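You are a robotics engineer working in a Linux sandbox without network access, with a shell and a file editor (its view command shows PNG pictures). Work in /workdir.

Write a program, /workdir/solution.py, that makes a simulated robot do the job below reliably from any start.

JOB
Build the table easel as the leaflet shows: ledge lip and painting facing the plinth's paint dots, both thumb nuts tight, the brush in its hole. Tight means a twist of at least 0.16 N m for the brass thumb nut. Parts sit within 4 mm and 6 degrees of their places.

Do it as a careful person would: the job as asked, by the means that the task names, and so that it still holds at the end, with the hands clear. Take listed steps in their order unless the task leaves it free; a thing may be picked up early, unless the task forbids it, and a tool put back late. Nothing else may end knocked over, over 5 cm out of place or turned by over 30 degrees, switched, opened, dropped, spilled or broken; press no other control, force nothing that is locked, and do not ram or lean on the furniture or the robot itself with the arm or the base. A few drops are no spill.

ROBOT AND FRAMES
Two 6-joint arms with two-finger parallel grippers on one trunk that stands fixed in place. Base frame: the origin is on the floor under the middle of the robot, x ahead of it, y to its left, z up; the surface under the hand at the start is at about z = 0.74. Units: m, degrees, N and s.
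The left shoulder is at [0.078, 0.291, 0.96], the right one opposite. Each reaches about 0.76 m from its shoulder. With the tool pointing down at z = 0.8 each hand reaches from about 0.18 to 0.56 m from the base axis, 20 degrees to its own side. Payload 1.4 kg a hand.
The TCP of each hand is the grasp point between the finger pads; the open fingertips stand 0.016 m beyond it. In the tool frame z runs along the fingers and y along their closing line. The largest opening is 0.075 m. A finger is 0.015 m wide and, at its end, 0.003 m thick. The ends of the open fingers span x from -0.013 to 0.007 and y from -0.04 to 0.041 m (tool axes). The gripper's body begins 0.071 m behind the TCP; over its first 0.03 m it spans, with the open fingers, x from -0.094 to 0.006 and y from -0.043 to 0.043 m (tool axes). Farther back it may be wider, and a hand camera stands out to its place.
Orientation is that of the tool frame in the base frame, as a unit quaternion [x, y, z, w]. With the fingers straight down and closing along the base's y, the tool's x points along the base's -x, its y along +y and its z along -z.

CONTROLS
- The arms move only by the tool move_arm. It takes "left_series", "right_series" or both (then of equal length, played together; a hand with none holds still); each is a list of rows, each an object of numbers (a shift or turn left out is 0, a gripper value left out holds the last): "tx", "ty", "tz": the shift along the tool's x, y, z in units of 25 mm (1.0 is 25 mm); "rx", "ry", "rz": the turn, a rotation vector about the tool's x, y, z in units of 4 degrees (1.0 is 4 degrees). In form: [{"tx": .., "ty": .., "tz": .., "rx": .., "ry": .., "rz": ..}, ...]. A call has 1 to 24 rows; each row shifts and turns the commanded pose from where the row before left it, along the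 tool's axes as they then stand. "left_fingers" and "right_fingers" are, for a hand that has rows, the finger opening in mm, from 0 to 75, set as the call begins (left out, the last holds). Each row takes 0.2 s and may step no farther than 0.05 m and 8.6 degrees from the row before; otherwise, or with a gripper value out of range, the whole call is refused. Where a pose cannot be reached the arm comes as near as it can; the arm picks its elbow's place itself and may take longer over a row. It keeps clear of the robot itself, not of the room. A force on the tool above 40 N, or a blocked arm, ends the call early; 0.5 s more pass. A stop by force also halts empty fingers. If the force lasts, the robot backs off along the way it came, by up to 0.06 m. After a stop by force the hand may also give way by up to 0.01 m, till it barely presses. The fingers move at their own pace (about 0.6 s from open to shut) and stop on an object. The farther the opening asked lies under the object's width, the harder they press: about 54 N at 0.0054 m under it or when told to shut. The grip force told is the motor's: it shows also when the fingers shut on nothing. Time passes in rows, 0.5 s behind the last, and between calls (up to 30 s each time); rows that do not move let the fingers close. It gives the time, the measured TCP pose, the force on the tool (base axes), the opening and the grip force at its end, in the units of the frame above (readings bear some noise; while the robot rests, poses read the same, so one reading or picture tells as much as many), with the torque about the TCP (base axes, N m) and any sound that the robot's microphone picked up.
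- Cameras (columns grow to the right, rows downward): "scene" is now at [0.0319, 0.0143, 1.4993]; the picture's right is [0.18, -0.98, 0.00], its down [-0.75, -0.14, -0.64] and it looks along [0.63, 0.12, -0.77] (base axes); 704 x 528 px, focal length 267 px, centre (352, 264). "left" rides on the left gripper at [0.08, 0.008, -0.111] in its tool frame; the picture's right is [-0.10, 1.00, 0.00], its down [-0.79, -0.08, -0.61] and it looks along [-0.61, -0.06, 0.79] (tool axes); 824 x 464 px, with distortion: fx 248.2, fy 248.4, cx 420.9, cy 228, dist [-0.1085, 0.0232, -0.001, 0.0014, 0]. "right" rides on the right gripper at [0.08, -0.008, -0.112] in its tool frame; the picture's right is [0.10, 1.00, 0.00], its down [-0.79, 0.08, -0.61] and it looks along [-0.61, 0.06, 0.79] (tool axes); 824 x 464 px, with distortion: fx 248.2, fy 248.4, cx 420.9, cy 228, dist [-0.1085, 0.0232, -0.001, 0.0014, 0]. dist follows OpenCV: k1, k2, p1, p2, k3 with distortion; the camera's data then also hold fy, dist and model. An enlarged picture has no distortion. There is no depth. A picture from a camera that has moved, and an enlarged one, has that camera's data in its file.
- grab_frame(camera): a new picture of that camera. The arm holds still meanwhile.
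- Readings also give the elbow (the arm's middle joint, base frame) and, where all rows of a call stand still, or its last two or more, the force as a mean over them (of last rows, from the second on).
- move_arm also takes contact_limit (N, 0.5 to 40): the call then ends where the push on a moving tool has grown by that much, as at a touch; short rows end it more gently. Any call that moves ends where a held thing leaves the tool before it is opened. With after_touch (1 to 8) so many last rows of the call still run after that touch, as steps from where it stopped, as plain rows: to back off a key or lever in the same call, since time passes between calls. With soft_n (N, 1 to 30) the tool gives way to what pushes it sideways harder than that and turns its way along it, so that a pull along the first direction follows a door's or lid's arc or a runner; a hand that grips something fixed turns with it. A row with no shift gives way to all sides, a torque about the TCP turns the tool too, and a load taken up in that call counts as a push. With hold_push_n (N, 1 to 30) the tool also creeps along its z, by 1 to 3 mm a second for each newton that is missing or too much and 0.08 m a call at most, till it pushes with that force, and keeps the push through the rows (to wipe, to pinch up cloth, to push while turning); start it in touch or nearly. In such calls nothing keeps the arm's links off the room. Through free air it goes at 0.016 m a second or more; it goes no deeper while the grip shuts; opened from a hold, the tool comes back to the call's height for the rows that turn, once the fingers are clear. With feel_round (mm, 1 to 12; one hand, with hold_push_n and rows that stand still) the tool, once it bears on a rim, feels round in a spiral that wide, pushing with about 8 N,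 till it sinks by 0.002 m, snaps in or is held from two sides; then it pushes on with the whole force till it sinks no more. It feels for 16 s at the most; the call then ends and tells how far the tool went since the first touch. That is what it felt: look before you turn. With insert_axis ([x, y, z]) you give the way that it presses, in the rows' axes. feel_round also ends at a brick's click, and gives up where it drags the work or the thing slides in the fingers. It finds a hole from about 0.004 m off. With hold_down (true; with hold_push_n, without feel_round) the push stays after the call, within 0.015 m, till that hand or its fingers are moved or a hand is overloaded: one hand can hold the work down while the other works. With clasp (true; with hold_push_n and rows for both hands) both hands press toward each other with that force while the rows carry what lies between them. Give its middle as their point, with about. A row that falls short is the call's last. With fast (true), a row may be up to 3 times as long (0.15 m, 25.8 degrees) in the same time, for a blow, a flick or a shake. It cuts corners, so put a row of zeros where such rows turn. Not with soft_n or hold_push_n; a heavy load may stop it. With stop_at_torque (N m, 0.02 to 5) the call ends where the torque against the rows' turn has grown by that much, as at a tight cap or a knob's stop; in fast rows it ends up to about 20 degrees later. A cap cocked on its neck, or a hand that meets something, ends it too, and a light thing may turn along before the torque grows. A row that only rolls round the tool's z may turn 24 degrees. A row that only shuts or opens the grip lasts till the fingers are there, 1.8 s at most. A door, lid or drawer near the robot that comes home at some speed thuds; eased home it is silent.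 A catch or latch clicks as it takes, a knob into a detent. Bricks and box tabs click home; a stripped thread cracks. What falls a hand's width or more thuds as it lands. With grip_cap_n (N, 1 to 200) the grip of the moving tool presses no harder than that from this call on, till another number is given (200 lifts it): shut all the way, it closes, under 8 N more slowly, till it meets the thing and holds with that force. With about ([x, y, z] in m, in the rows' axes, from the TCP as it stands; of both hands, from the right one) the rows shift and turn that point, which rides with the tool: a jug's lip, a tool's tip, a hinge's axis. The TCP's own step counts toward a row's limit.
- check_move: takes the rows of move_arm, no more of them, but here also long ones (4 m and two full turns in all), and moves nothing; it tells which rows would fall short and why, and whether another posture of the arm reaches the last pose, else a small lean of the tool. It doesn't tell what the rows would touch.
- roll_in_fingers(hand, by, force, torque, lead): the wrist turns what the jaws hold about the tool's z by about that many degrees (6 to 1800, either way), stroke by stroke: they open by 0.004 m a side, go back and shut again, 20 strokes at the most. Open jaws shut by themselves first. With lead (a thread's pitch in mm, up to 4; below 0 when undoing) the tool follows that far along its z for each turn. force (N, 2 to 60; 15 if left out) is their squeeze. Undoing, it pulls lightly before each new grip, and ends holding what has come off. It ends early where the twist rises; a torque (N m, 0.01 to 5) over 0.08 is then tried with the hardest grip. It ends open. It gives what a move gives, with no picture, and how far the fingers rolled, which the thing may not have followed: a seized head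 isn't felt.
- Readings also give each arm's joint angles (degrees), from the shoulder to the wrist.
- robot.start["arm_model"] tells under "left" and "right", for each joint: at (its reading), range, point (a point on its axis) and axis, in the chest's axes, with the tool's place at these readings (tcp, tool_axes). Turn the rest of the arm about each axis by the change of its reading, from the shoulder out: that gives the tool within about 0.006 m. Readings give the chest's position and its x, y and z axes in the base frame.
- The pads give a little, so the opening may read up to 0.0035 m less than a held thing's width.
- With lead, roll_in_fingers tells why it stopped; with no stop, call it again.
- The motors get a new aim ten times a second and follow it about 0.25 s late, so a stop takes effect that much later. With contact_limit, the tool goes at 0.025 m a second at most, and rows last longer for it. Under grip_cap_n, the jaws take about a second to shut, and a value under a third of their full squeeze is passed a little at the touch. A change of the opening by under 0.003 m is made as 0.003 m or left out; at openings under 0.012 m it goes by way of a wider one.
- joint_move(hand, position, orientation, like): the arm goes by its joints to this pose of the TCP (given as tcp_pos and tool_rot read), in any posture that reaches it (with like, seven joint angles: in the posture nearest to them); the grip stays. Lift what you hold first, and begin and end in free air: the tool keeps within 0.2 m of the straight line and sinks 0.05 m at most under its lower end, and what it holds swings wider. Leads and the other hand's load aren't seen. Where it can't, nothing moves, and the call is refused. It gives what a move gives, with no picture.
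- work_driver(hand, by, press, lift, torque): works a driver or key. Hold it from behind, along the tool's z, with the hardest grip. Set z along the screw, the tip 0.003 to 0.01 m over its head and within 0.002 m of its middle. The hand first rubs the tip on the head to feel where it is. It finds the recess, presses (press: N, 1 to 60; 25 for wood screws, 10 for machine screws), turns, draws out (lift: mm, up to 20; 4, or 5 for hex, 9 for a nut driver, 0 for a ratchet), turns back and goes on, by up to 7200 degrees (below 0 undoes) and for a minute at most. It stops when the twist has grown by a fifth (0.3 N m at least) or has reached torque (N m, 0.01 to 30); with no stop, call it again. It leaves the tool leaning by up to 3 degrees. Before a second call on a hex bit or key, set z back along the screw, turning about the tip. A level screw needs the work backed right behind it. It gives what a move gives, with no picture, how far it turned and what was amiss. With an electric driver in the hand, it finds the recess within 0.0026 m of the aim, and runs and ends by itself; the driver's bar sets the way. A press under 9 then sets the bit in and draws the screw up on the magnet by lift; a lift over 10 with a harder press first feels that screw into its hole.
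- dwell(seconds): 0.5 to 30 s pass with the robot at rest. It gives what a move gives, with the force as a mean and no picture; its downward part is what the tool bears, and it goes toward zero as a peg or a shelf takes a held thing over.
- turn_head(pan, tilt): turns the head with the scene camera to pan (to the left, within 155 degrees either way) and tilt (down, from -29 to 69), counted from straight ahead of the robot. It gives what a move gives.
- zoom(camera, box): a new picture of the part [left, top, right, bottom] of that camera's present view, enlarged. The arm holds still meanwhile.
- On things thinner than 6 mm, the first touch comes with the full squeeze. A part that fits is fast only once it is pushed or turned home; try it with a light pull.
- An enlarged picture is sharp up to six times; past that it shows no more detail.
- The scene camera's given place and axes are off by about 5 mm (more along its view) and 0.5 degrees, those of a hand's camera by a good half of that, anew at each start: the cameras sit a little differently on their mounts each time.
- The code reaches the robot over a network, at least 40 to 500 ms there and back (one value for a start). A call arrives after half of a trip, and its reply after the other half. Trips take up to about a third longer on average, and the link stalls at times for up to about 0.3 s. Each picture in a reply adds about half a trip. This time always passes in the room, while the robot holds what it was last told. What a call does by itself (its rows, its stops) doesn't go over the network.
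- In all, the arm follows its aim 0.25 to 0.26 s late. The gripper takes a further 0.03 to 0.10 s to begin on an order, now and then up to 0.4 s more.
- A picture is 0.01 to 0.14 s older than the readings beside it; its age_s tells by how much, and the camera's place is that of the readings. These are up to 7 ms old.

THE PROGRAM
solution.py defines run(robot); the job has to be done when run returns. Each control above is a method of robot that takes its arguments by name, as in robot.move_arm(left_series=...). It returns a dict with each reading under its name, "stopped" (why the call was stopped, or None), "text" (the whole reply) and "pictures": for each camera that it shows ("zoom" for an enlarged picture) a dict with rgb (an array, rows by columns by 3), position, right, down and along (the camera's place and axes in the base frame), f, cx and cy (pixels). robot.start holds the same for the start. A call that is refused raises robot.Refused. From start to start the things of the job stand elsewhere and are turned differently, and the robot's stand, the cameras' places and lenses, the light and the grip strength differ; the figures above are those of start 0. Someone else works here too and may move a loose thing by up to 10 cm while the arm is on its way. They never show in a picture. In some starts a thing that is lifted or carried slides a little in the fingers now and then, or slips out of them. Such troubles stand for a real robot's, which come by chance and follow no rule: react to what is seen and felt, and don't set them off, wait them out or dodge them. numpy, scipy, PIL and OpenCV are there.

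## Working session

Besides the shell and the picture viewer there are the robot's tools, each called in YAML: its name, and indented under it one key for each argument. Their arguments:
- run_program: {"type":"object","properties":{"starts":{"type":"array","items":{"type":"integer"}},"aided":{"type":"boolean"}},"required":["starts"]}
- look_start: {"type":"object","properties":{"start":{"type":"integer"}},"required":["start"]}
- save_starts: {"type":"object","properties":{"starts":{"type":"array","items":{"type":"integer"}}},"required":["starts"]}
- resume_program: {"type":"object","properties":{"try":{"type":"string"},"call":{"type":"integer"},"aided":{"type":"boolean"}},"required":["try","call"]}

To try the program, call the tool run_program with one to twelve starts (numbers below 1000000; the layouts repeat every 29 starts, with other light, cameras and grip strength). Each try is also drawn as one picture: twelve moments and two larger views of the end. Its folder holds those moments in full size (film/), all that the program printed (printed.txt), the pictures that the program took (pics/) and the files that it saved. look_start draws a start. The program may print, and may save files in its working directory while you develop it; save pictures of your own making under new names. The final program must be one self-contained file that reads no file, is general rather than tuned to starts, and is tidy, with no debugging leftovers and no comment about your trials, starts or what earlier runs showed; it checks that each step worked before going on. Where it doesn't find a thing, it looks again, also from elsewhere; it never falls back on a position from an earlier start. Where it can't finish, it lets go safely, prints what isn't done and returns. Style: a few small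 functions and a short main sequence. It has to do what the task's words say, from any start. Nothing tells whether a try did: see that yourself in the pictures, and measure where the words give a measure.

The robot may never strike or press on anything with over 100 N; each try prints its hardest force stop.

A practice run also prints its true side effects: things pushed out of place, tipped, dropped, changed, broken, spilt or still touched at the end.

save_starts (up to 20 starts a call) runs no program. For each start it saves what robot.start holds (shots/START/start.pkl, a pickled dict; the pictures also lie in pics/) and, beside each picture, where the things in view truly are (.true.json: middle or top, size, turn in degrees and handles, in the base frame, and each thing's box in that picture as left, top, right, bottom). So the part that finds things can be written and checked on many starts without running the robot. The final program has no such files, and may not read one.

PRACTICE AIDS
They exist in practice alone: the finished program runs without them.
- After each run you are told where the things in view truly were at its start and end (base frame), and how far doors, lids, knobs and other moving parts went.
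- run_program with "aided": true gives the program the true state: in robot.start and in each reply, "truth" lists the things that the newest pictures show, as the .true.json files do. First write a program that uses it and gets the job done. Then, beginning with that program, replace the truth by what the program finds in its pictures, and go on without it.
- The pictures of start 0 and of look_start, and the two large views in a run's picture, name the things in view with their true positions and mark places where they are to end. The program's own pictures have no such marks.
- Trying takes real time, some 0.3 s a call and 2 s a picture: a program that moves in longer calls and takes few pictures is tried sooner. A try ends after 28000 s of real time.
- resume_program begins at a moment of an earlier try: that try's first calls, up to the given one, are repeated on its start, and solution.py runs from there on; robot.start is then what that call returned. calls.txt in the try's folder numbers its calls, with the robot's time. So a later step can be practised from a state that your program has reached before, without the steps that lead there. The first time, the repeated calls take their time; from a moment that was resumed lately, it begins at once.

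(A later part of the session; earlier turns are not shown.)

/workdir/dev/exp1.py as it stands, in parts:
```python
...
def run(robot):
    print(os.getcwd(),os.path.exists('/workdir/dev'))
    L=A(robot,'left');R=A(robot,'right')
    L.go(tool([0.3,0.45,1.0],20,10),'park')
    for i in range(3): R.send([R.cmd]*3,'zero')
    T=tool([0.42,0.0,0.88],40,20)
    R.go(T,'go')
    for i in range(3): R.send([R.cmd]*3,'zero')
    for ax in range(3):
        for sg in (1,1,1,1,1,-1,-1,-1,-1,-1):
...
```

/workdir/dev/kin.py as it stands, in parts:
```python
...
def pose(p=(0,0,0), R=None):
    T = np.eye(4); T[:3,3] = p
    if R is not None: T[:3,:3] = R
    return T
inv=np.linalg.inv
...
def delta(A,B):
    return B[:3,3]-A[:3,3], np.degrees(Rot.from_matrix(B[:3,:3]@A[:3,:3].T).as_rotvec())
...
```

```bash
cd /workdir; head -120 runs/004_start0/printed.txt | cut -c1-170 | sed 's/ None \[\]//; s/  */ /g'
```

```text
/workdir/runs/004_start0 True
park t 3.6 real 2.4 err [-2.3 -2.9 -1.1] [-0.08 0.43 -0.1 ] dq [ 0.33 -0.46 0.82 0.05 0.27 0.26] F [-1.9, -1.7, -1.7]
zero t 4.9 real 0.9 err [0.1 0.1 0. ] [0. 0. 0.] dq [ 0.03 0.04 0.08 -0.09 -0. 0.01] F [-0.8, -0.1, 0.2]
zero t 6.1 real 1.0 err [0.1 0.1 0. ] [0. 0. 0.] dq [ 0.03 0.04 0.08 -0.09 -0. 0.01] F [0.5, 0.6, 0.3]
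zero t 7.4 real 1.4 err [0.1 0.1 0. ] [0. 0. 0.] dq [ 0.03 0.04 0.08 -0.09 -0. 0.01] F [-0.6, -0.2, 0.0]
go t 12.8 real 3.3 err [-2.1 -3. 1.8] [ 0.14 0.49 -0.67] dq [-0.3 -0.58 0.56 0.42 -0.23 0.49] F [-4.2, -3.7, -0.9]
zero t 14.1 real 1.3 err [-2.1 -2.9 1.9] [ 0.14 0.49 -0.67] dq [-0.2 -0.58 0.56 0.42 -0.23 0.49] F [-2.7, -2.3, -1.0]
zero t 15.3 real 0.7 err [-2.1 -2.8 1.9] [ 0.14 0.49 -0.67] dq [-0.2 -0.58 0.46 0.42 -0.23 0.49] F [-2.9, -3.4, 0.0]
zero t 16.6 real 0.7 err [-2. -2.7 2. ] [ 0.14 0.49 -0.67] dq [-0.2 -0.58 0.46 0.42 -0.23 0.49] F [-1.7, -2.5, -0.3]
step0 1 t 17.4 real 0.5 err [-1.2 -1.2 2.1] [ 0.31 0.29 -0.52] dq [-0.18 -0.45 0.21 0.24 -0.19 0.5 ] F [-3.8, -3.3, -1.0]
step0 1 t 18.2 real 0.5 err [-1.9 -1.2 2.9] [ 0.35 0.18 -0.52] dq [-0.06 -0.73 0.57 0.06 -0.15 0.52] F [-2.5, -2.1, 0.2]
step0 1 t 19.1 real 1.0 err [-0.9 -0.3 3.1] [ 0.43 -0.03 -0.54] dq [-0.04 -0.61 0.43 -0.12 -0.11 0.53] F [-2.4, -2.6, -0.5]
step0 1 t 19.9 real 0.5 err [-0.8 0.1 3.1] [ 0.47 -0.16 -0.5 ] dq [-0.02 -0.69 0.49 -0.2 -0.07 0.54] F [-3.1, -1.6, -0.7]
step0 1 t 20.7 real 0.5 err [-0.6 1.1 3.9] [ 0.6 -0.23 -0.39] dq [ 0.1 -0.67 0.26 -0.09 -0.13 0.45] F [-5.2, -3.4, -0.7]
step0 -1 t 21.6 real 0.5 err [0.8 1.3 4.2] [ 0.47 -0.27 -0.3 ] dq [-0.02 -0.39 -0.21 -0. -0.07 0.44] F [-1.1, -0.1, 1.0]
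step0 -1 t 22.4 real 0.5 err [1.5 1.7 4.2] [ 0.47 -0.27 -0.3 ] dq [-0.04 -0.11 -0.57 0.18 -0.11 0.33] F [0.7, 0.3, 1.4]
step0 -1 t 23.2 real 0.5 err [1.7 1.1 2.8] [ 0.38 -0.07 -0.18] dq [-0.16 0.07 -0.73 0.36 -0.15 0.22] F [1.6, 1.6, 1.3]
step0 -1 t 24.1 real 0.5 err [1.2 0.2 0.7] [ 0.05 0.17 -0.2 ] dq [-0.18 0.35 -0.69 0.54 -0.19 0.1 ] F [1.8, 2.1, 0.6]
step0 -1 t 24.9 real 1.0 err [ 1.1 -0.9 -0.9] [-0.09 0.48 -0.07] dq [-0.3 0.52 -0.74 0.62 -0.23 -0.01] F [4.8, 3.3, 0.8]
step1 1 t 25.7 real 0.5 err [ 0.3 -2.7 -2.2] [-0.28 0.67 -0.11] dq [-0.34 0.39 -0.17 0.47 -0.28 -0.15] F [1.6, 0.5, -0.1]
step1 1 t 26.6 real 0.5 err [ 0. -3.7 -2.2] [-0.24 0.57 -0.12] dq [-0.49 0.16 0.21 0.32 -0.33 -0.28] F [0.6, -0.2, -0.6]
step1 1 t 27.4 real 0.5 err [-0.4 -4.5 -2.2] [-0.25 0.54 0.02] dq [-0.43 -0.07 0.5 0.17 -0.38 -0.32] F [-1.7, -2.3, -1.1]
step1 1 t 28.3 real 0.5 err [-1.1 -5. -2.1] [-0.25 0.54 0.02] dq [-0.48 -0.3 0.88 0.02 -0.33 -0.35] F [-2.2, -2.4, -0.6]
step1 1 t 29.1 real 0.5 err [ 0.8 -3.4 1.5] [ 0.18 0.08 -0.04] dq [-0.52 -0.54 0.48 -0.14 -0.38 -0.39] F [-2.0, -2.5, -0.7]
step1 -1 t 30.0 real 1.1 err [ 1. -2.1 1.4] [ 0.18 0.08 -0.04] dq [-0.38 -0.3 0.18 0.02 -0.33 -0.25] F [-0.1, -0.9, 0.6]
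step1 -1 t 30.8 real 0.5 err [ 1.2 -0.8 1.6] [ 0.18 0.08 -0.04] dq [-0.23 -0.07 -0.2 0.17 -0.28 -0.12] F [-1.2, -0.7, -1.0]
step1 -1 t 31.6 real 0.6 err [ 2. -0.2 1.8] [ 0.23 -0. -0.19] dq [-0.29 0.16 -0.59 0.32 -0.23 0.02] F [3.8, 3.0, 1.0]
step1 -1 t 32.5 real 0.5 err [1.1 0.9 1. ] [ 0.18 0.1 -0.08] dq [-0.04 0.39 -0.77 0.47 -0.18 0.15] F [1.6, 0.3, 1.0]
step1 -1 t 33.3 real 0.5 err [-0.2 0.3 -1.6] [-0.18 0.47 -0.23] dq [ 0. 0.62 -0.64 0.62 -0.13 0.29] F [2.6, 2.4, 0.3]
step2 1 t 34.2 real 0.5 err [-0.3 0.4 -3. ] [-0.18 0.47 -0.23] dq [ 0. 0.69 -0.41 0.32 -0.13 0.29] F [1.1, 1.0, 0.0]
step2 1 t 35.1 real 1.2 err [-0.3 0.4 -4.4] [-0.18 0.47 -0.23] dq [ 0. 0.76 -0.28 0.02 -0.13 0.29] F [-0.8, -0.1, -0.6]
step2 1 t 36.0 real 0.8 err [-0.3 0.4 -5.8] [-0.18 0.47 -0.23] dq [ 0. 0.82 -0.04 -0.29 -0.13 0.29] F [0.6, 0.1, -0.2]
step2 1 t 36.8 real 0.5 err [-0.6 -0.5 -7.5] [-0.26 0.68 -0.22] dq [-0.1 0.89 0.2 -0.39 -0.13 0.19] F [-1.6, -1.5, -2.4]
step2 1 t 37.7 real 0.5 err [-1.4 -0.9 -8.5] [-0.44 0.86 -0.23] dq [-0.1 0.95 0.35 -0.4 -0.13 0.29] F [0.3, -0.8, -1.4]
step2 -1 t 38.5 real 0.5 err [-1.3 -0.9 -6.9] [-0.44 0.86 -0.23] dq [-0.1 0.79 0.1 -0.09 -0.13 0.29] F [1.6, 0.8, -0.4]
step2 -1 t 39.5 real 0.6 err [-1.3 -1. -5.5] [-0.44 0.86 -0.23] dq [-0.1 0.72 -0.14 0.21 -0.13 0.29] F [1.8, 0.9, -0.5]
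step2 -1 t 40.4 real 1.2 err [-1.5 -0.7 -4. ] [-0.44 0.86 -0.23] dq [ 0. 0.66 -0.38 0.52 -0.13 0.29] F [2.2, 1.6, 0.0]
step2 -1 t 41.2 real 0.6 err [-1.1 -0.7 -2.6] [-0.4 0.75 -0.23] dq [-0.1 0.59 -0.51 0.62 -0.13 0.29] F [2.9, 2.2, 0.1]
step2 -1 t 42.1 real 0.5 err [-1. -0. -1.3] [-0.36 0.64 -0.24] dq [ 0. 0.52 -0.54 0.72 -0.13 0.29] F [2.1, 1.6, 0.6]
pose t 42.9 real 0.6 err [-1. -0.1 -1.3] [-0.36 0.64 -0.24] dq [ 0. 0.52 -0.54 0.72 -0.13 0.29] F [2.1, 2.8, 0.0]
zero t 44.1 real 0.8 err [-1.1 -0.1 -1.3] [-0.36 0.64 -0.24] dq [ 0. 0.52 -0.54 0.72 -0.13 0.29] F [1.8, 1.1, 0.5]
pic 1.7714228630065918
pic 1.024383306503296
pose t 46.4 real 1.2 err [-1.5 -6.3 5.1] [-0.41 0.46 -0.99] dq [-0.34 -1.1 0.68 1.01 0.29 0.48] F [-0.7, -2.0, -0.9]
zero t 47.6 real 1.1 err [-1.4 -6.3 5. ] [-0.43 0.42 -0.84] dq [-0.34 -1.1 0.68 1.01 0.29 0.48] F [-2.9, -3.6, -0.2]
pic 1.1272950172424316
pic 0.7647113800048828
pose t 50.1 real 1.7 err [ 1.5 -2. -2.9] [-0.15 0.51 0.14] dq [-0.39 0.28 0.02 0.06 -0.52 -0.29] F [-1.5, -2.5, -0.2]
zero t 51.3 real 0.9 err [ 1.5 -1.9 -2.5] [-0.04 0.52 0.19] dq [-0.39 0.28 0.02 0.06 -0.52 -0.29] F [0.5, 0.4, 0.0]
pic 1.2574584484100342
pic 0.845665454864502
pose t 54.8 real 2.0 err [-0.9 0.4 3. ] [ 0.16 -0.32 -0.49] dq [ 0.14 -0.88 1.06 -0.92 0.42 0.62] F [-6.1, -2.9, -0.3]
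zero t 56.0 real 0.9 err [-0.8 0.5 3.3] [ 0.31 -0.34 -0.49] dq [ 0.14 -0.88 1.06 -0.92 0.42 0.62] F [-4.4, -2.4, -0.6]
pic 1.7095305919647217
pic 0.7437722682952881
pose t 60.1 real 2.2 err [-1.3 1.3 -1. ] [ 0.47 -0.4 0.81] dq [ 0.16 -0.42 1.09 -1.21 -0.31 -0.56] F [0.9, 1.6, -0.2]
zero t 61.4 real 1.3 err [-1.3 1.3 -1.2] [ 0.36 -0.39 0.8 ] dq [ 0.16 -0.42 1.09 -1.21 -0.31 -0.56] F [-1.4, -0.9, -0.3]
pic 1.083986520767212
pic 0.6922144889831543
pose t 65.8 real 2.6 err [-0.4 -3.4 -7.9] [-0.27 1.03 -0.99] dq [-0.36 1. -0.17 0.22 -0.26 0.69] F [3.1, 2.0, 0.1]
zero t 67.0 real 1.3 err [-0.5 -3.4 -8. ] [-0.27 1.03 -0.99] dq [-0.36 1. -0.17 0.22 -0.26 0.69] F [4.0, 2.0, -0.6]
pic 1.282198190689087
pic 0.7035372257232666
pose t 69.9 real 1.5 err [0.5 0.8 4.7] [ 0.38 -0.71 0.39] dq [ 0.1 -1.08 0.77 -0.6 0.2 -0.3 ] F [-4.3, -3.6, -0.8]
zero t 71.1 real 0.6 err [0.7 0.8 4.8] [ 0.38 -0.71 0.39] dq [ 0.1 -1.08 0.77 -0.6 0.2 -0.3 ] F [-4.1, -3.3, -0.3]
pic 1.6459400653839111
pic 0.7263622283935547
pre t 73.4 real 1.2 err [-0.5 -4.5 5.2] [0.05 0.25 0.05] dq [-0.36 -1.2 1.16 0.29 -0.4 -0.38] F [-4.9, -5.5, -0.5]
pre t 74.8 real 1.0 err [3.4 2.3 9.6] [ 0.87 -0.3 -0.03] dq [-0.26 -0.76 -0.7 0.52 -0.4 -0.18] F [-1.0, -0.6, 1.0]
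push t 76.1 real 0.9 err [-1.1 3.4 5.2] [ 0.84 -0.19 -0.14] dq [ 0.21 -0.83 0.48 -0.36 -0.25 0.39] F [-5.5, -6.2, 0.2]
push t 77.3 real 0.9 err [-1.8 2.8 4.9] [ 0.67 -0.38 -0.16] dq [ 0.27 -1.19 1.27 -0.76 -0.1 0.43] F [-3.6, -4.2, 0.3]
push t 78.5 real 1.4 err [-1.2 2.1 5.5] [ 0.57 -0.41 -0.27] dq [ 0.2 -1.21 1.18 -0.62 0.04 0.46] F [-4.8, -3.9, -0.4]
push t 79.8 real 0.8 err [-1.1 2.6 5.6] [ 0.45 -0.46 -0.18] dq [ 0.22 -1.17 1.12 -0.58 0.18 0.46] F [-5.4, -7.3, -0.1]
push t 81.0 real 1.1 err [-16.8 -6.9 -5.9] [-2.53 2.98 0.06] dq [ 0.62 -0.15 1.86 2.18 -0.48 0.65] F [-3.1, -0.2, -0.6]
push t 82.1 real 0.8 err [-16.4 6.1 7.1] [0.86 0.66 0.28] dq [ 1.4 -2.72 3.84 -1.31 -0.85 1.31] F [-0.3, 2.8, 2.7] None ['right hand out of reach, approached as fa
push t 83.1 real 0.9 err [-26.5 5.7 6.8] [1.03 0.84 0.41] dq [ 2.06 -3.2 4.74 -1.71 -1.02 1.86] F [-3.6, -0.6, 1.4] None ['right hand out of reach, approached as f
push t 84.2 real 1.6 err [-35.4 6.6 12.6] [1.64 0.82 0.45] dq [ 2.6 -3.28 3.54 -0.82 -1.29 2.49] F [-4.8, -1.0, 1.5] None ['right hand out of reach, approached as f
push t 85.2 real 1.1 err [-45.1 6.3 16.5] [1.88 1.14 0.63] dq [ 3.22 -3.15 2.24 0.26 -1.57 3. ] F [-4.4, -0.3, 2.9] None ['right hand out of reach, approached as f
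back t 87.0 real 1.4 err [-33. -10.1 -8.6] [-1.17 0.91 0.08] dq [ 2.34 -5.26 12.4 -5.68 0.3 2.22] F [3.2, 4.8, -1.7]
up t 88.5 real 1.0 err [-33.2 -8.9 -9.7] [-0.77 0.81 0.1 ] dq [ 2.44 -7.7 16.56 -7.71 0.2 2.32] F [-2.9, -3.7, -1.9]
up t 89.8 real 1.5 err [-34.3 -4.2 -3.1] [-0.69 0.35 -0.25] dq [ 2.99 -5.17 9.87 -3.83 0.72 3.22] F [3.5, 3.9, 0.4]
up t 91.4 real 1.2 err [-34.9 -5.4 -3.4] [-0.8 0.31 -0.26] dq [ 2.98 -4.35 8.52 -3.29 0.89 3.12] F [2.1, 3.3, -0.8]
down t 92.6 real 0.9 err [-32.6 -3.8 2. ] [ 0.01 -0.24 -0.23] dq [ 2.88 -5.2 8.56 -3.57 0.79 3.02] F [2.1, 2.4, 1.0]
down t 93.8 real 0.9 err [-30.4 -2.6 6.3] [ 0.62 -0.88 -0.3 ] dq [ 2.78 -5.89 8.75 -3.88 0.79 3.02] F [0.1, 0.2, 0.8]
down t 95.1 real 1.4 err [-31. -3. 6.2] [ 0.47 -0.81 -0.3 ] dq [ 2.78 -5.81 8.8 -3.8 0.79 3.02] F [0.1, 0.0, 0.9]
down t 96.3 real 0.9 err [-30.8 -2.7 6.2] [ 0.47 -0.81 -0.3 ] dq [ 2.78 -5.66 8.7 -3.85 0.79 3.12] F [-0.3, 0.1, 1.7]
down t 97.6 real 0.8 err [-31.1 -3. 6.1] [ 0.48 -0.8 -0.45] dq [ 2.78 -5.65 8.87 -4.03 0.79 3.12] F [-0.4, 0.0, 0.0]
down t 98.8 real 0.9 err [-30.9 -2.4 5.5] [ 0.47 -0.81 -0.3 ] dq [ 2.78 -5.48 8.88 -4.22 0.79 3.12] F [0.0, 0.5, 0.0]
down t 100.0 real 0.9 err [-30.9 -2.4 11.3] [ 0.47 -0.81 -0.3 ] dq [ 2.88 -6.23 8.66 -3.24 0.79 3.12] F [-1.6, -0.8, 7.8]
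down t 101.3 real 1.4 err [-31. -2.2 19.1] [ 0.47 -0.81 -0.3 ] dq [ 2.88 -7.21 8.49 -1.99 0.79 3.12] F [-2.4, -2.3, 10.7]
down t 102.5 real 0.8 err [-30.7 -2.4 27. ] [ 0.48 -0.8 -0.45] dq [ 2.78 -8.32 8.27 -0.86 0.79 3.12] F [-3.3, -2.7, 14.7]
up t 104.0 real 0.9 err [-36.1 -7.9 -6.7] [-0.35 0.11 -0.35] dq [ 2.78 -4.75 10.12 -4.79 0.69 3.02] F [-0.5, -0.2, -1.7]
touch t 107.2 real 1.7 err [-31. -2.7 35.7] [ 0.58 -0.78 -0.29] dq [ 2.78 -9.67 8.42 0.44 0.79 3.12] F [-0.5, -0.1, -0.7] stopped in row 4 (right hand): the force 
time_s: 107.2
left_tcp_pos: [0.2994, 0.4496, 0.9998]
left_tool_rot: [-0.174, 0.981, 0.017, 0.085]
left_ft_force: [-1.2, -0.1, 0.0]
left_moment: [-0.01, -0.01, 0.0]
left_width: 0.0749
left_grip_force: 0.1
left_joint angles: [-31.3, 2.7, 0.0, 96.4, 71.1, 88.2, -11.1]
left_elbow: [0.088, 0.3169, 1.2241]
right_tcp_pos: [0.329, -0.0227, 0.7557]
right_tool_rot: [-0.338, 0.936, 0.032, 0.09]
right_ft_force: [-0.5, -0.1, -0.7]
right_moment: [0.01, -0.02, 0.04]
right_width: 0.0
right_grip_force: 41.8
right_joint angles: [45.7, 40.2, 0.0, 103.4, 25.6, 91.3, 6.0]
right_elbow: [0.193, -0.1641, 1.162]
right joints allow a turn about the tool's z of: [110.0, -130.0]
chest position: [0.0, -0.0001, 0.9601]
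chest axes: [[1.0, 0.0, 0.0], [0.0, 1.0, 0.0], [0.0, 0.0, 1.0]]
head pan, tilt: [10.4, 50.1]
stopped in row 4 (right hand): the force on the tool changed by as much as was asked; the commanded pose now lies on the row's line, as far along as the tool got
zero t 108.4 real 1.2 err [-31. -2.7 35.8] [ 0.58 -0.78 -0.29] dq [ 2.78 -9.67 8.42 0.44 0.79 3.12] F [-0.6, 0.4, 0.2]
time_s: 108.4
left_tcp_pos: [0.2994, 0.4496, 0.9998]
left_tool_rot: [-0.174, 0.981, 0.017, 0.085]
left_ft_force: [0.5, -0.5, -0.3]
```

```bash
cd /workdir; grep push runs/004_start0/printed.txt | tail -4; ls runs/004_start0/pics | tr '\n' ' '; cd runs/004_start0/pics; python3 -c "
from PIL import Image
import glob
R=sorted(glob.glob('*_right.png'))[1:];Z=sorted(glob.glob('*_zoom.png'))
m=Image.new('RGB',(1648,1392))
for j,i in enumerate((0,1,2,3,4,6)): m.paste(Image.open(R[i]),((j%2)*824,(j//2)*464))
m.save('/tmp/m0.png')
m=Image.new('RGB',(1408,1056))
for j,i in enumerate((1,2,4,7)): m.paste(Image.open(Z[i]),((j%2)*704,(j//2)*528))
m.save('/tmp/m1.png')
"
```

```text
push t 82.1 real 0.8 err [-16.4   6.1   7.1] [0.86 0.66 0.28] dq [ 1.4  -2.72  3.84 -1.31 -0.85  1.31] F [-0.3, 2.8, 2.7] None ['right hand out of reach, approached as far as the arm can']
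push t 83.1 real 0.9 err [-26.5   5.7   6.8] [1.03 0.84 0.41] dq [ 2.06 -3.2   4.74 -1.71 -1.02  1.86] F [-3.6, -0.6, 1.4] None ['right hand out of reach, approached as far as the arm can']
push t 84.2 real 1.6 err [-35.4   6.6  12.6] [1.64 0.82 0.45] dq [ 2.6  -3.28  3.54 -0.82 -1.29  2.49] F [-4.8, -1.0, 1.5] None ['right hand out of reach, approached as far as the arm can']
push t 85.2 real 1.1 err [-45.1   6.3  16.5] [1.88 1.14 0.63] dq [ 3.22 -3.15  2.24  0.26 -1.57  3.  ] F [-4.4, -0.3, 2.9] None ['right hand out of reach, approached as far as the arm can']
000_left.json 000_left.png 000_right.json 000_right.png 000_scene.json 000_scene.png 048_right.json 048_right.png 049_zoom.json 049_zoom.png 053_right.json 053_right.png 054_zoom.json 054_zoom.png 057_right.json 057_right.png 059_zoom.json 059_zoom.png 062_right.json 062_right.png 063_zoom.json 063_zoom.png 067_right.json 067_right.png 068_zoom.json 068_zoom.png 072_right.json 072_right.png 073_zoom.json 073_zoom.png 077_right.json 077_right.png 078_zoom.json 078_zoom.png 092_zoom.json 092_zoom.png 
```

View /tmp/m0.png

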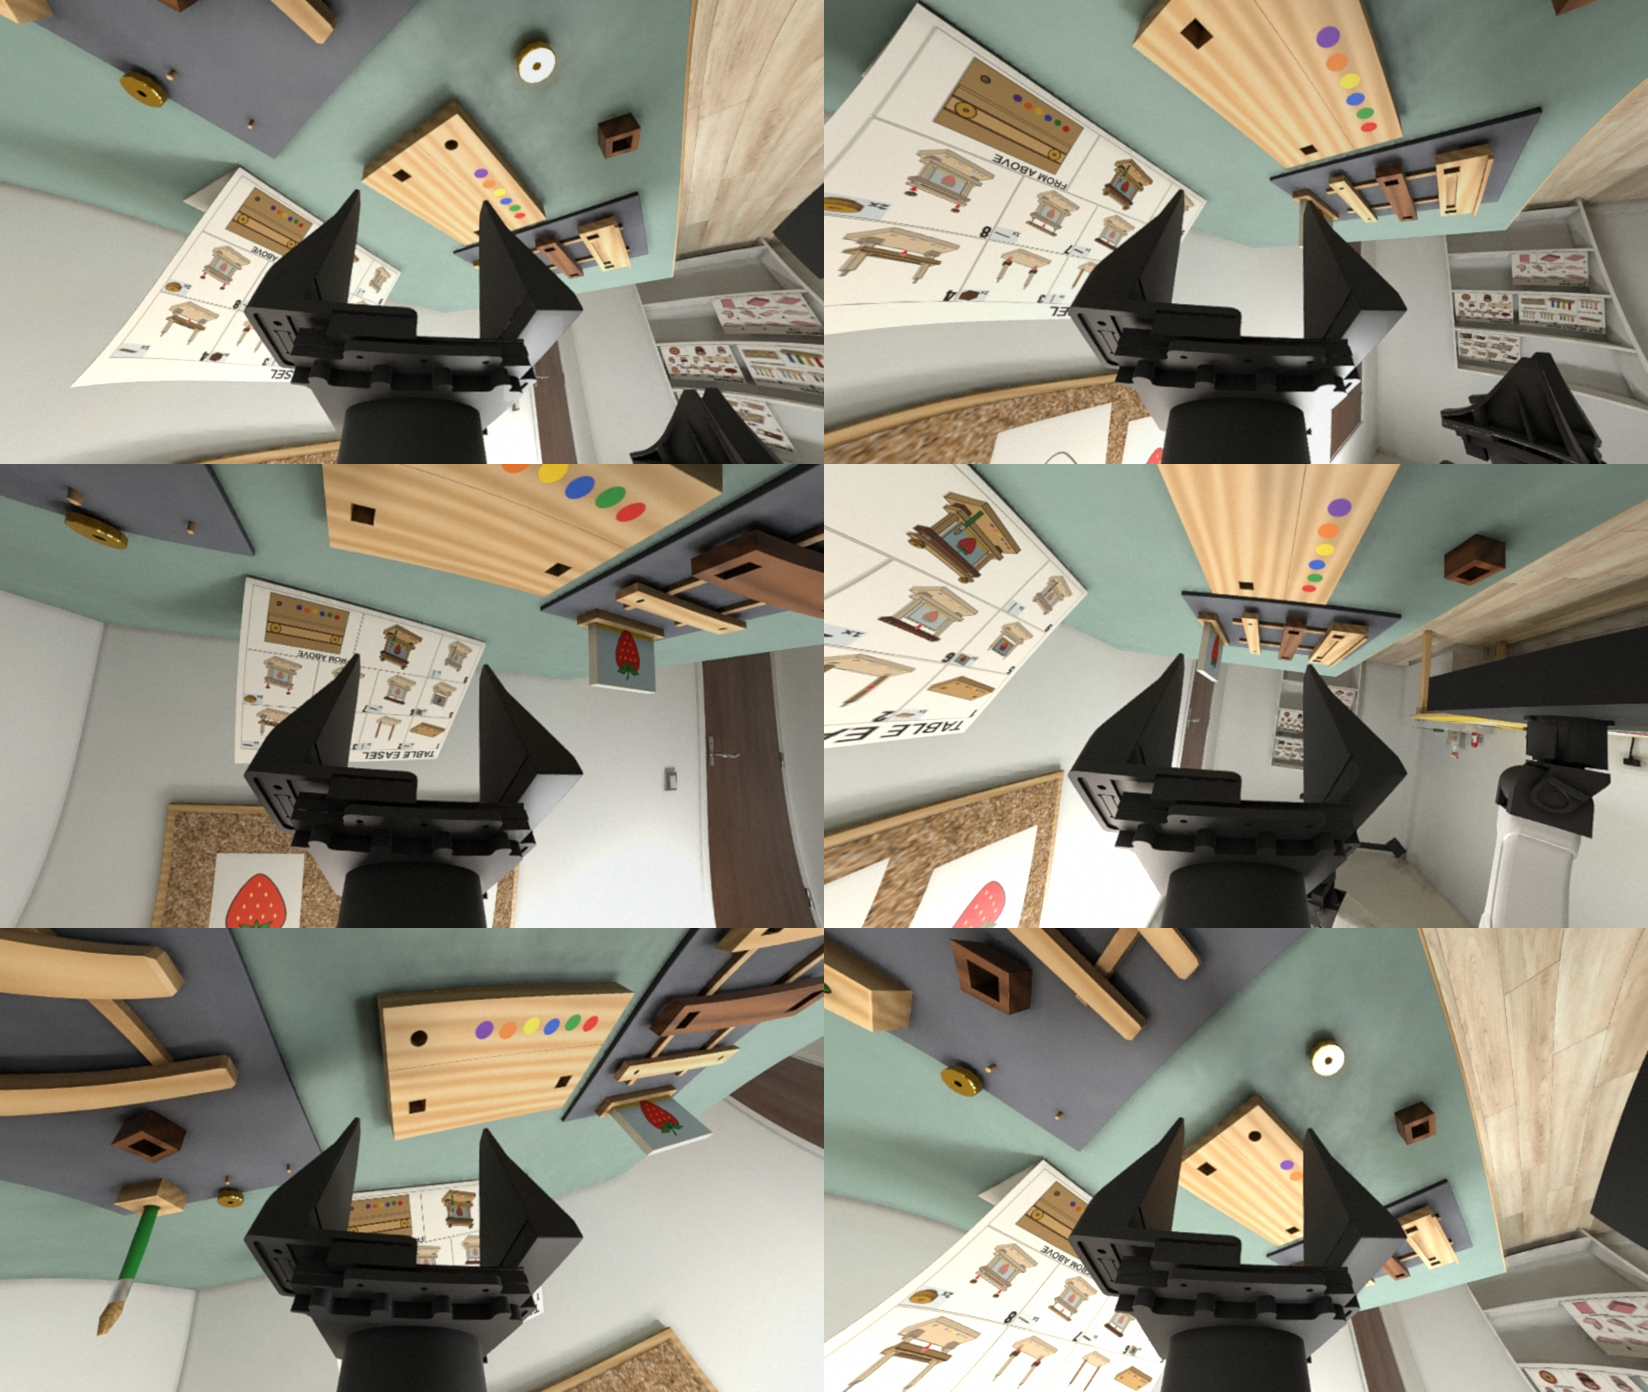

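View /tmp/m1.png

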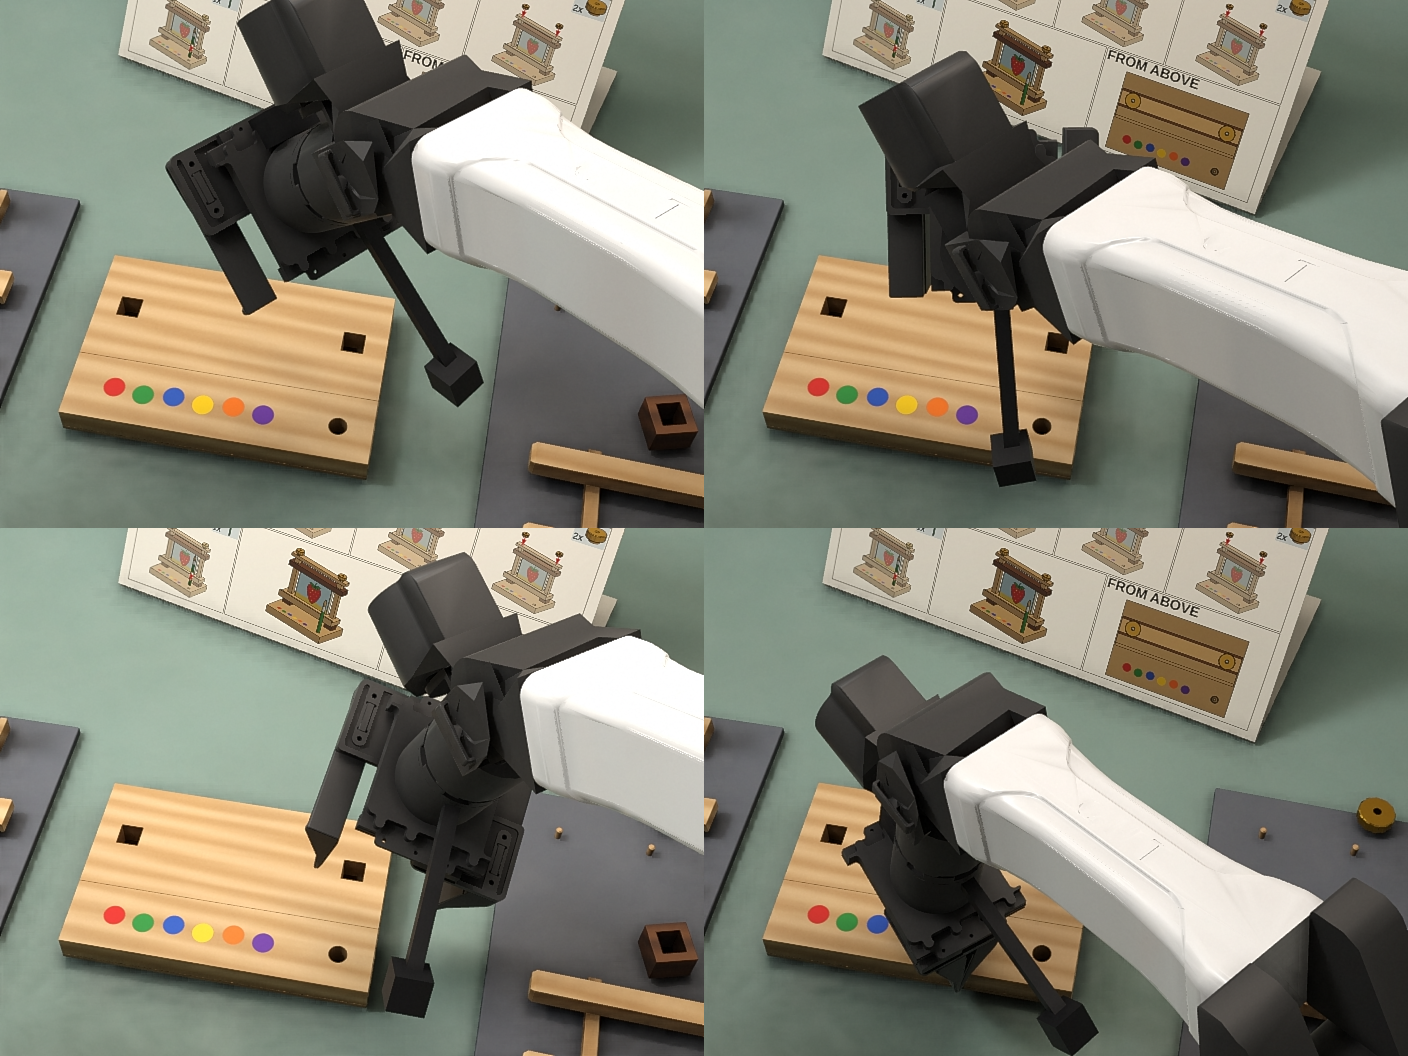

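```bash
cd /workdir/runs/004_start0/pics; python3 -c "
import cv2,numpy as np
ims={n:cv2.imread(n+'_zoom.png',0).astype(np.float32) for n in ('049','054','063','092')}
for n in ('054','063','092'):
    a=ims['049'][290:440,50:160];b=ims[n][290:440,50:160]
    print(n,cv2.phaseCorrelate(a,b,cv2.createHanningWindow(a.shape[::-1],cv2.CV_32F)))
"; sed -n 80,92p ../calls.txt
```

```text
054 ((0.014017987408053045, 0.03178951483852188), 0.9955479626125759)
063 ((0.011513146739432045, 0.021873011600050063), 1.0004376904169718)
092 ((0.10761180949600657, -0.6235891664138222), 0.830878919813368)
80 88.5 s move_arm
81 89.8 s move_arm
82 91.4 s move_arm
83 92.6 s move_arm
84 93.8 s move_arm
85 95.1 s move_arm
86 96.3 s move_arm
87 97.6 s move_arm
88 98.8 s move_arm
89 100.0 s move_arm
90 101.3 s move_arm
91 102.5 s move_arm
92 104.0 s move_arm
```

```bash
cd /workdir/dev; cat > util.py <<'E'
import sys,json,pickle,glob,os
sys.path.insert(0,'/workdir/dev')
import numpy as np, cv2
from PIL import Image
np.set_printoptions(precision=2,suppress=True,linewidth=170)
def loadpic(path):
    d=json.load(open(path.replace('.png','.json')))
    d['rgb']=np.array(Image.open(path).convert('RGB'))
    return d
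def proj(p,X):
    R=np.array([p['right'],p['down'],p['along']]); c=(X-np.array(p['position']))@R.T
    x,y=c[...,0]/c[...,2],c[...,1]/c[...,2]
    if 'dist' in p:
        k1,k2,p1,p2,k3=p['dist'];r=x*x+y*y;g=1+k1*r+k2*r*r
        x,y=x*g+2*p1*x*y+p2*(r+2*x*x),y*g+p1*(r+2*y*y)+2*p2*x*y
    return np.stack([p['f']*x+p['cx'],p.get('fy',p['f'])*y+p['cy']],-1)
def ortho(p,c,z,hx,hy,res=0.00025):
    xs=c[0]+np.arange(hx,-hx,-res);ys=c[1]+np.arange(hy,-hy,-res)
    X=np.stack([*np.meshgrid(xs,ys,indexing='ij'),np.full((len(xs),len(ys)),z)],-1)
    u=proj(p,X).astype(np.float32)
    return cv2.remap(p['rgb'],u[...,0],u[...,1],cv2.INTER_CUBIC)
def mont(ims,cols,path='/tmp/m.png',scale=1):
    ims=[np.asarray(i) for i in ims]
    if scale!=1: ims=[cv2.resize(i,None,fx=scale,fy=scale,interpolation=cv2.INTER_AREA) for i in ims]
    h=max(i.shape[0] for i in ims);w=max(i.shape[1] for i in ims);rows=(len(ims)+cols-1)//cols
    m=np.zeros((h*rows,w*cols,3),np.uint8)
    for j,i in enumerate(ims): m[j//cols*h:j//cols*h+i.shape[0],j%cols*w:j%cols*w+i.shape[1]]=i if i.ndim==3 else i[...,None]
    Image.fromarray(m).save(path)
E
cat > /tmp/a.py <<'E'
from util import *
def blobs(im,hx,hy,mask):
    n,l,st,ce=cv2.connectedComponentsWithStats(mask.astype(np.uint8))
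    for i in range(1,n):
        if 200<st[i,4]<20000: print('  y %.1f x %.1f  w %.1f h %.1f'%(hy*1000-(st[i,0]+st[i,2]/2)/4,hx*1000-(st[i,1]+st[i,3]/2)/4,st[i,2]/4,st[i,3]/4))
p=loadpic('/workdir/runs/003_start0/pics/008_zoom.png')
a=ortho(p,(0.475,0.145),0.766,0.085,0.125)
h=cv2.cvtColor(a,cv2.COLOR_RGB2HSV)
blobs(a,.085,.125,h[...,2]<150);blobs(a,.085,.125,(h[...,1]>150)&(h[...,2]>150))
p=loadpic('/workdir/runs/003_start0/pics/010_zoom.png')
b=ortho(p,(0.352,0.435),0.772,0.04,0.125);c=ortho(p,(0.433,0.435),0.772,0.03,0.125);d=ortho(p,(0.503,0.435),0.766,0.025,0.125)
Image.fromarray(np.vstack([a,b,c,d])).save('/tmp/m.png')
E
PYTHONPATH=. python3 /tmp/a.py
```

```text
Traceback (most recent call last):
  File "/tmp/a.py", line 1, in <module>
    from util import *
  File "/workdir/dev/util.py", line 3, in <module>
    import numpy as np, cv2
ModuleNotFoundError: No module named 'cv2'
```

View /tmp/m.png

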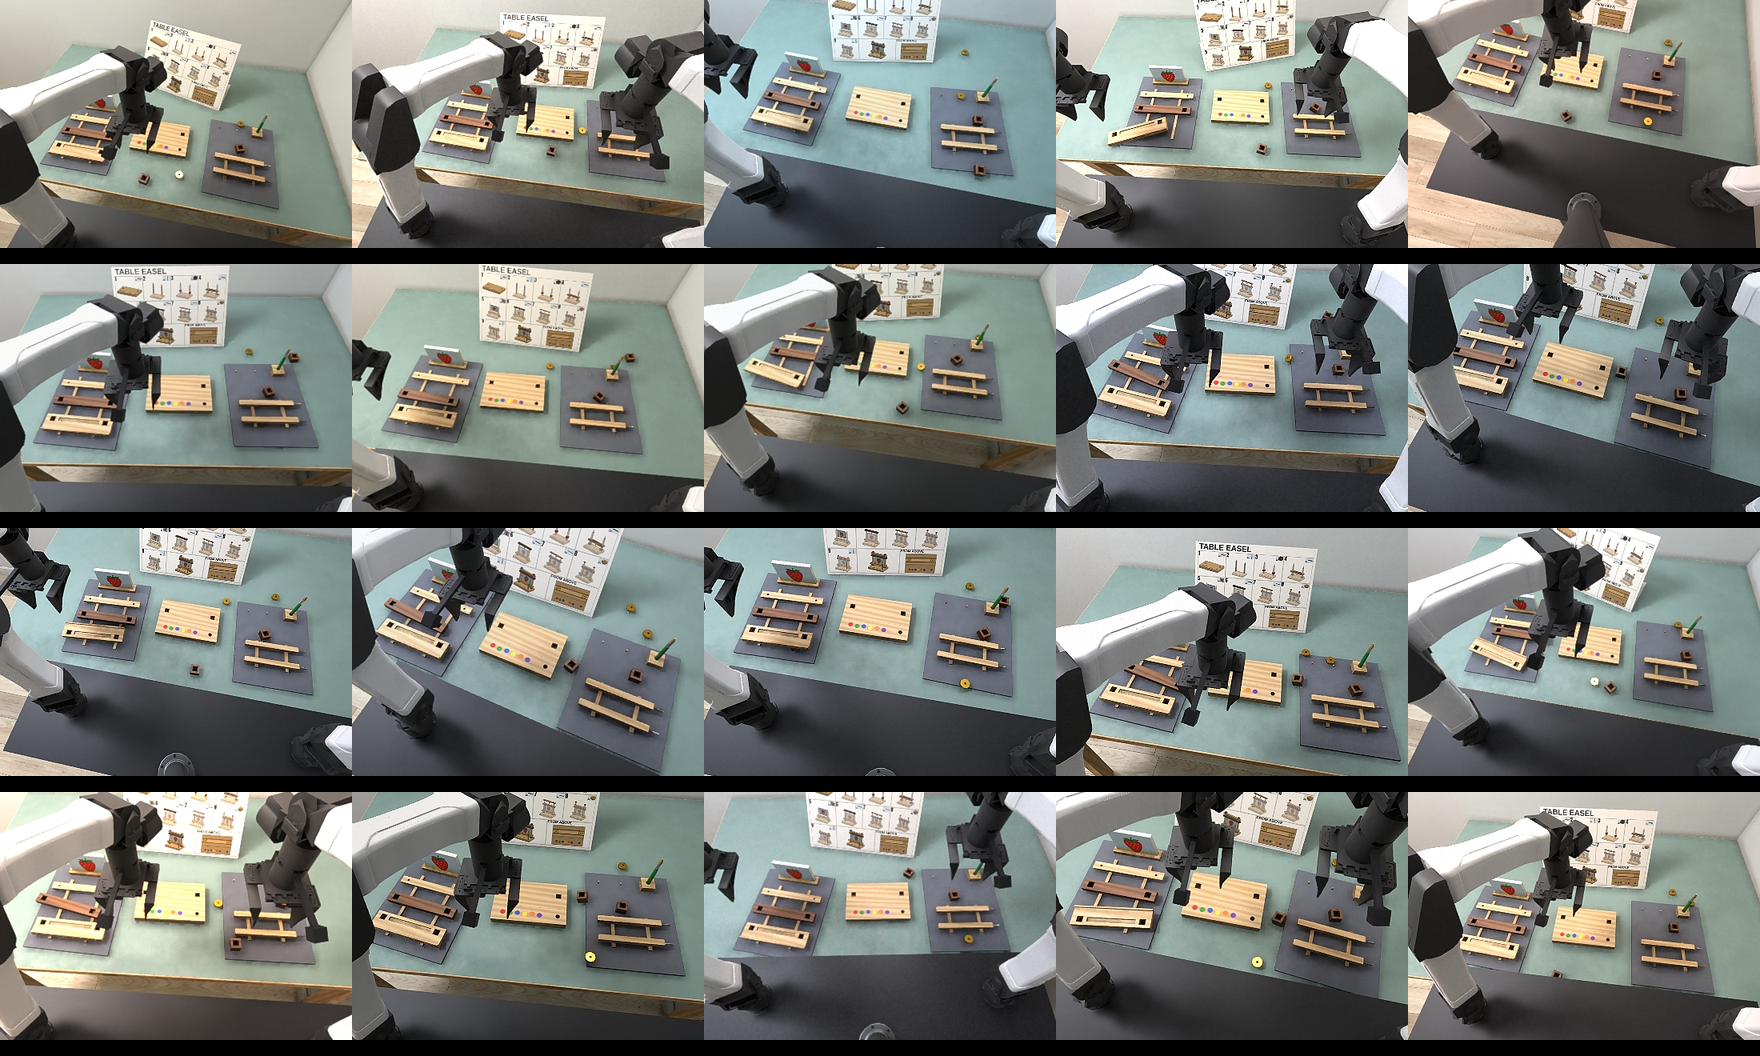

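```bash
cd /workdir/dev; cp /tmp/a.py t.py; python3 t.py
```

```text
  y -37.9 x 71.1  w 117.8 h 3.8
  y 64.0 x 71.0  w 15.5 h 1.5
  y 37.1 x 71.0  w 22.2 h 2.0
  y 98.5 x 25.2  w 17.0 h 17.0
  y -72.5 x 24.2  w 17.0 h 17.0
  y -19.4 x -46.1  w 15.2 h 14.8
  y -72.8 x -45.5  w 13.5 h 13.5
  y 89.9 x -43.4  w 15.8 h 15.2
  y 2.6 x -43.9  w 15.8 h 15.2
  y 46.1 x -43.6  w 14.2 h 13.8
  y 24.4 x -46.0  w 16.2 h 15.5
```

View /tmp/m.png

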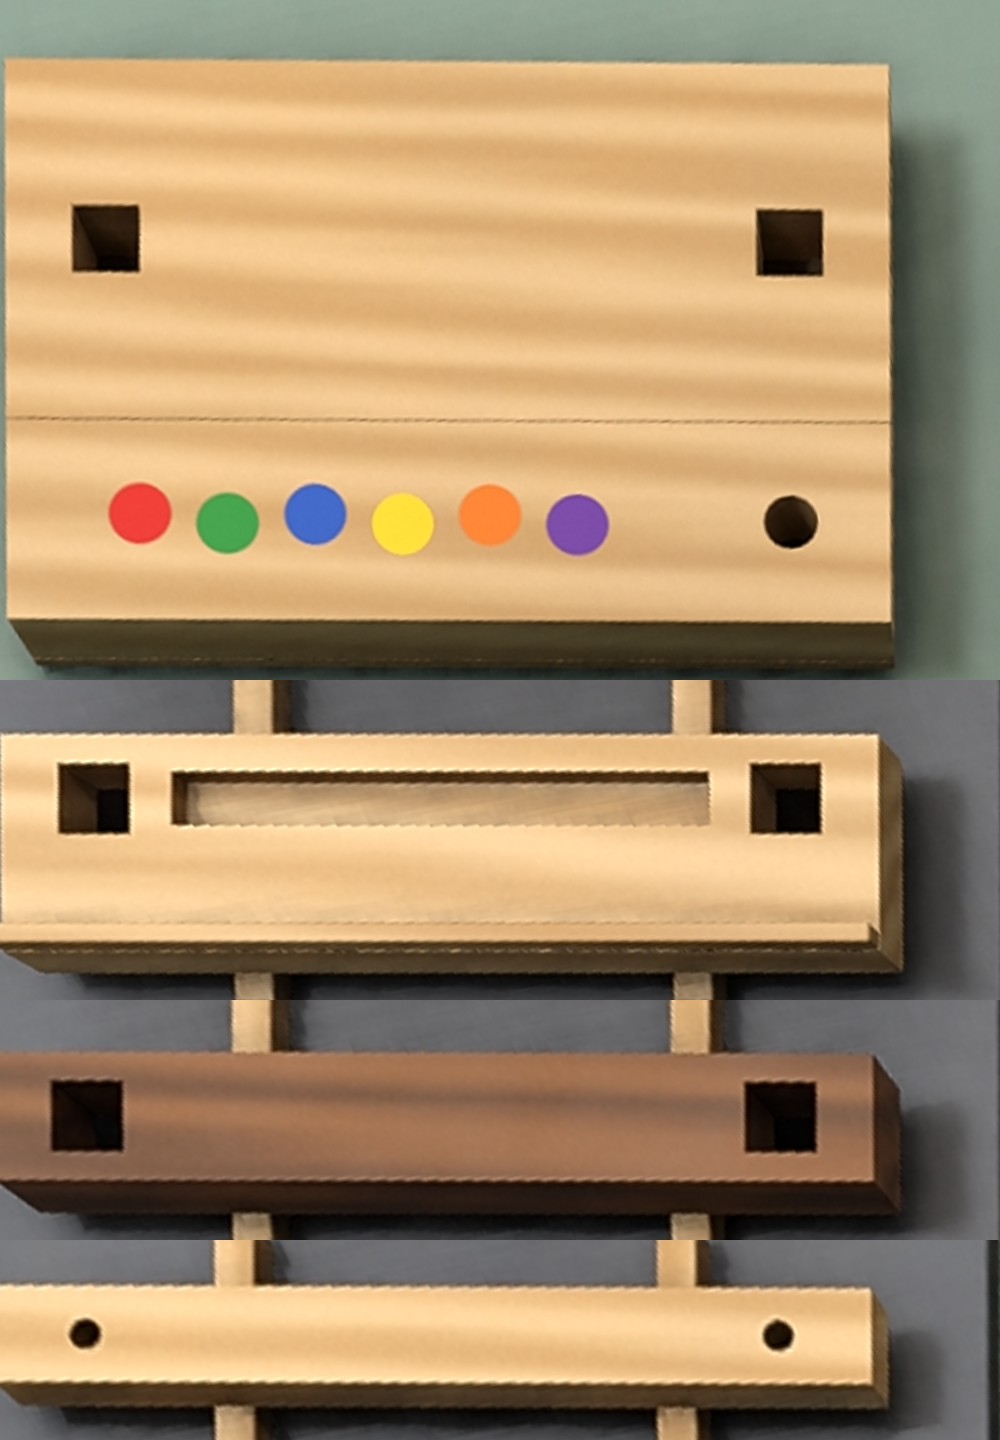

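```bash
cd /workdir/dev; cat > vis0.py <<'E'
from util import *
from kin import *
def campose(p): 
    R=np.array([p['right'],p['down'],p['along']]).T
    return pose(p['position'],Rot.from_matrix(R).as_matrix())
DOTS=[(-.0437+(-.002 if i%2 else 0),.0765-.02175*i) for i in range(6)]
def rect(cx,cy,hx,hy,z,n=.004):
    c=np.array([[cx-hx,cy-hy,z],[cx+hx,cy-hy,z],[cx+hx,cy+hy,z],[cx-hx,cy+hy,z]]);P=[];D=[]
    for a,b in zip(c,np.roll(c,-1,0)):
        L=np.linalg.norm(b-a);k=max(3,int(L/n));t=(np.arange(k)+.5)/k
        P.append(a+t[:,None]*(b-a));D.append(np.tile((b-a)/L,(k,1)))
    return np.vstack(P),np.vstack(D)
def circ(cx,cy,r,z,k=14):
    a=np.arange(k)*2*np.pi/k
    return np.c_[cx+r*np.cos(a),cy+r*np.sin(a),0*a+z],np.c_[-np.sin(a),np.cos(a),0*a]
E=[rect(0,0,.07,.11,0),rect(.025,.085,.0083,.0083,0),rect(.025,-.085,.0083,.0083,0),circ(-.045,-.085,.0066,0)]+[circ(*d,.0076,0) for d in DOTS]
P=np.vstack([e[0] for e in E]);D=np.vstack([e[1] for e in E])
def ap(T,X): return X@T[:3,:3].T+T[:3,3]
def ex(d): return pose(d[:3],Rot.from_rotvec(d[3:]).as_matrix())
def fit(p,T,wins=(40,25,12,6,3,2,2),rng=np.random.default_rng(0)):
    img=cv2.GaussianBlur(cv2.cvtColor(p['rgb'],cv2.COLOR_RGB2LAB).astype(np.float32),(0,0),.7)
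    for w in wins:
        u=proj(p,ap(T,P));t=proj(p,ap(T,P+D*1e-4))-u;t/=np.linalg.norm(t,axis=1)[:,None];n=t[:,::-1]*[1,-1]
        J=np.stack([((proj(p,ap(T@ex(e*1e-5),P))-u)*n).sum(1)/1e-5 for e in np.eye(6)],1)
        ok=(u[:,0]>3)&(u[:,1]>3)&(u[:,0]<img.shape[1]-3)&(u[:,1]<img.shape[0]-3)
        s=np.arange(-w-1,w+1.01,.5);G=(u[:,None]+s[None,:,None]*n[:,None]).astype(np.float32)
        pr=cv2.remap(img,G[...,0],G[...,1],cv2.INTER_CUBIC,borderMode=cv2.BORDER_REPLICATE)
        g=np.linalg.norm(pr[:,2:]-pr[:,:-2],axis=2);s=s[1:-1]
        if w>5:
            sc=cv2.GaussianBlur(np.minimum(g,20),(0,0),sigmaX=w/8,sigmaY=.01)*ok[:,None]
            C=np.diag(np.r_[[.015]*3,[.06]*3]**2)*(w/40)**2;m=np.zeros(6)
            for it in range(8):
                d=rng.multivariate_normal(m,C,1500);k=np.clip(((d@J.T-s[0])*2).round().astype(int),0,len(s)-1)
                v=sc[np.arange(len(P)),k].sum(1);b=d[np.argsort(-v)[:40]];m=b.mean(0);C=.3*C+.7*np.cov(b.T)
            T=T@ex(b[0]);continue
        k=np.clip(g.argmax(1),1,len(s)-2);i=np.arange(len(P));a,b,c=g[i,k-1],g[i,k],g[i,k+1]
        r=s[k]+.25*np.clip((a-c)/(a-2*b+c-1e-6),-1,1);ok&=b>6;d=np.zeros(6)
        for it in range(5):
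            W=ok/(1+((r-J@d)/(w/4))**2);H=J.T@(W[:,None]*J);d=np.linalg.solve(H+np.eye(6),J.T@(W*r))
        T=T@ex(d)
    return T,(np.abs(r-J@d)[ok]<.5).sum(),ok.sum(),np.median(np.abs(r-J@d)[ok])
if __name__=='__main__':
    T0=pose([.475,.145,.766]);ims=[]
    for f in sorted(glob.glob('/workdir/runs/004_start0/pics/*_right.png'))[1:]+['/workdir/runs/003_start0/pics/008_zoom.png']:
        p=loadpic(f);T,a,b,m=fit(p,T0,(40,40,25,12,6,3,2,2))
        C=campose(p);Ct=T0@inv(T)@C
        tcp=inv(pose([.08,-.008,-.1115],np.array([[.0977,.9953,0],[-.787,.0773,-.612],[-.6091,.06,.7908]]).T))
        d,w=delta(C,Ct);d2,_=delta(C@tcp,Ct@tcp)
        print(f[-13:],a,b,'%.2f'%m,'cam',d*1000,'tcp',d2*1000,'rot',w,'rot tool',(C@tcp)[:3,:3].T@w)
        im=p['rgb'].copy()
        for x,y in proj(p,ap(T,P)): cv2.circle(im,(int(x),int(y)),1,(255,0,255))
        ims.append(im[:464])
    mont(ims,3,scale=.6)
E
python3 vis0.py
```

```text
048_right.png 260 291 0.15 cam [-5.96  2.04 -2.05] tcp [-5.    7.77  5.18] rot [ 1.81 -3.28  2.36] rot tool [-0.11 -3.67 -2.48]
053_right.png 242 256 0.14 cam [-4.65 -1.28 -0.39] tcp [-5.82  3.23  7.59] rot [ 1.56 -3.51  2.22] rot tool [-0.16 -3.61 -2.58]
057_right.png 88 159 0.39 cam [ -8.67 -24.34  -8.12] tcp [ -9.75 -14.99   3.06] rot [ 2.14 -4.29  3.79] rot tool [-3.62 -4.6  -1.76]
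062_right.png 202 220 0.14 cam [-1.92  2.02  4.15] tcp [-5.67  3.15  9.24] rot [ 1.72 -3.93  2.14] rot tool [ 0.98 -2.41 -4.03]
067_right.png 296 310 0.12 cam [-11.3   -1.51  -1.72] tcp [-7.06  5.82  6.03] rot [ 1.77 -3.71  2.54] rot tool [-2.96 -2.64 -2.77]
072_right.png 258 307 0.16 cam [-4.01  3.78  2.57] tcp [-3.86  7.13  6.53] rot [ 1.71 -2.64  2.17] rot tool [ 2.13 -2.29 -2.19]
077_right.png 78 182 0.74 cam [  9.48  -9.86 -54.57] tcp [ 15.68  13.94 -34.05] rot [12.8  -4.42  1.26] rot tool [ -6.89 -11.67  -1.13]
/008_zoom.png 275 310 0.12 cam [-4.61 -1.5  -3.91] tcp [-3.77 -3.12 -3.42] rot [-0.77 -0.45 -0.16] rot tool [-0.3   0.33 -0.79]
```

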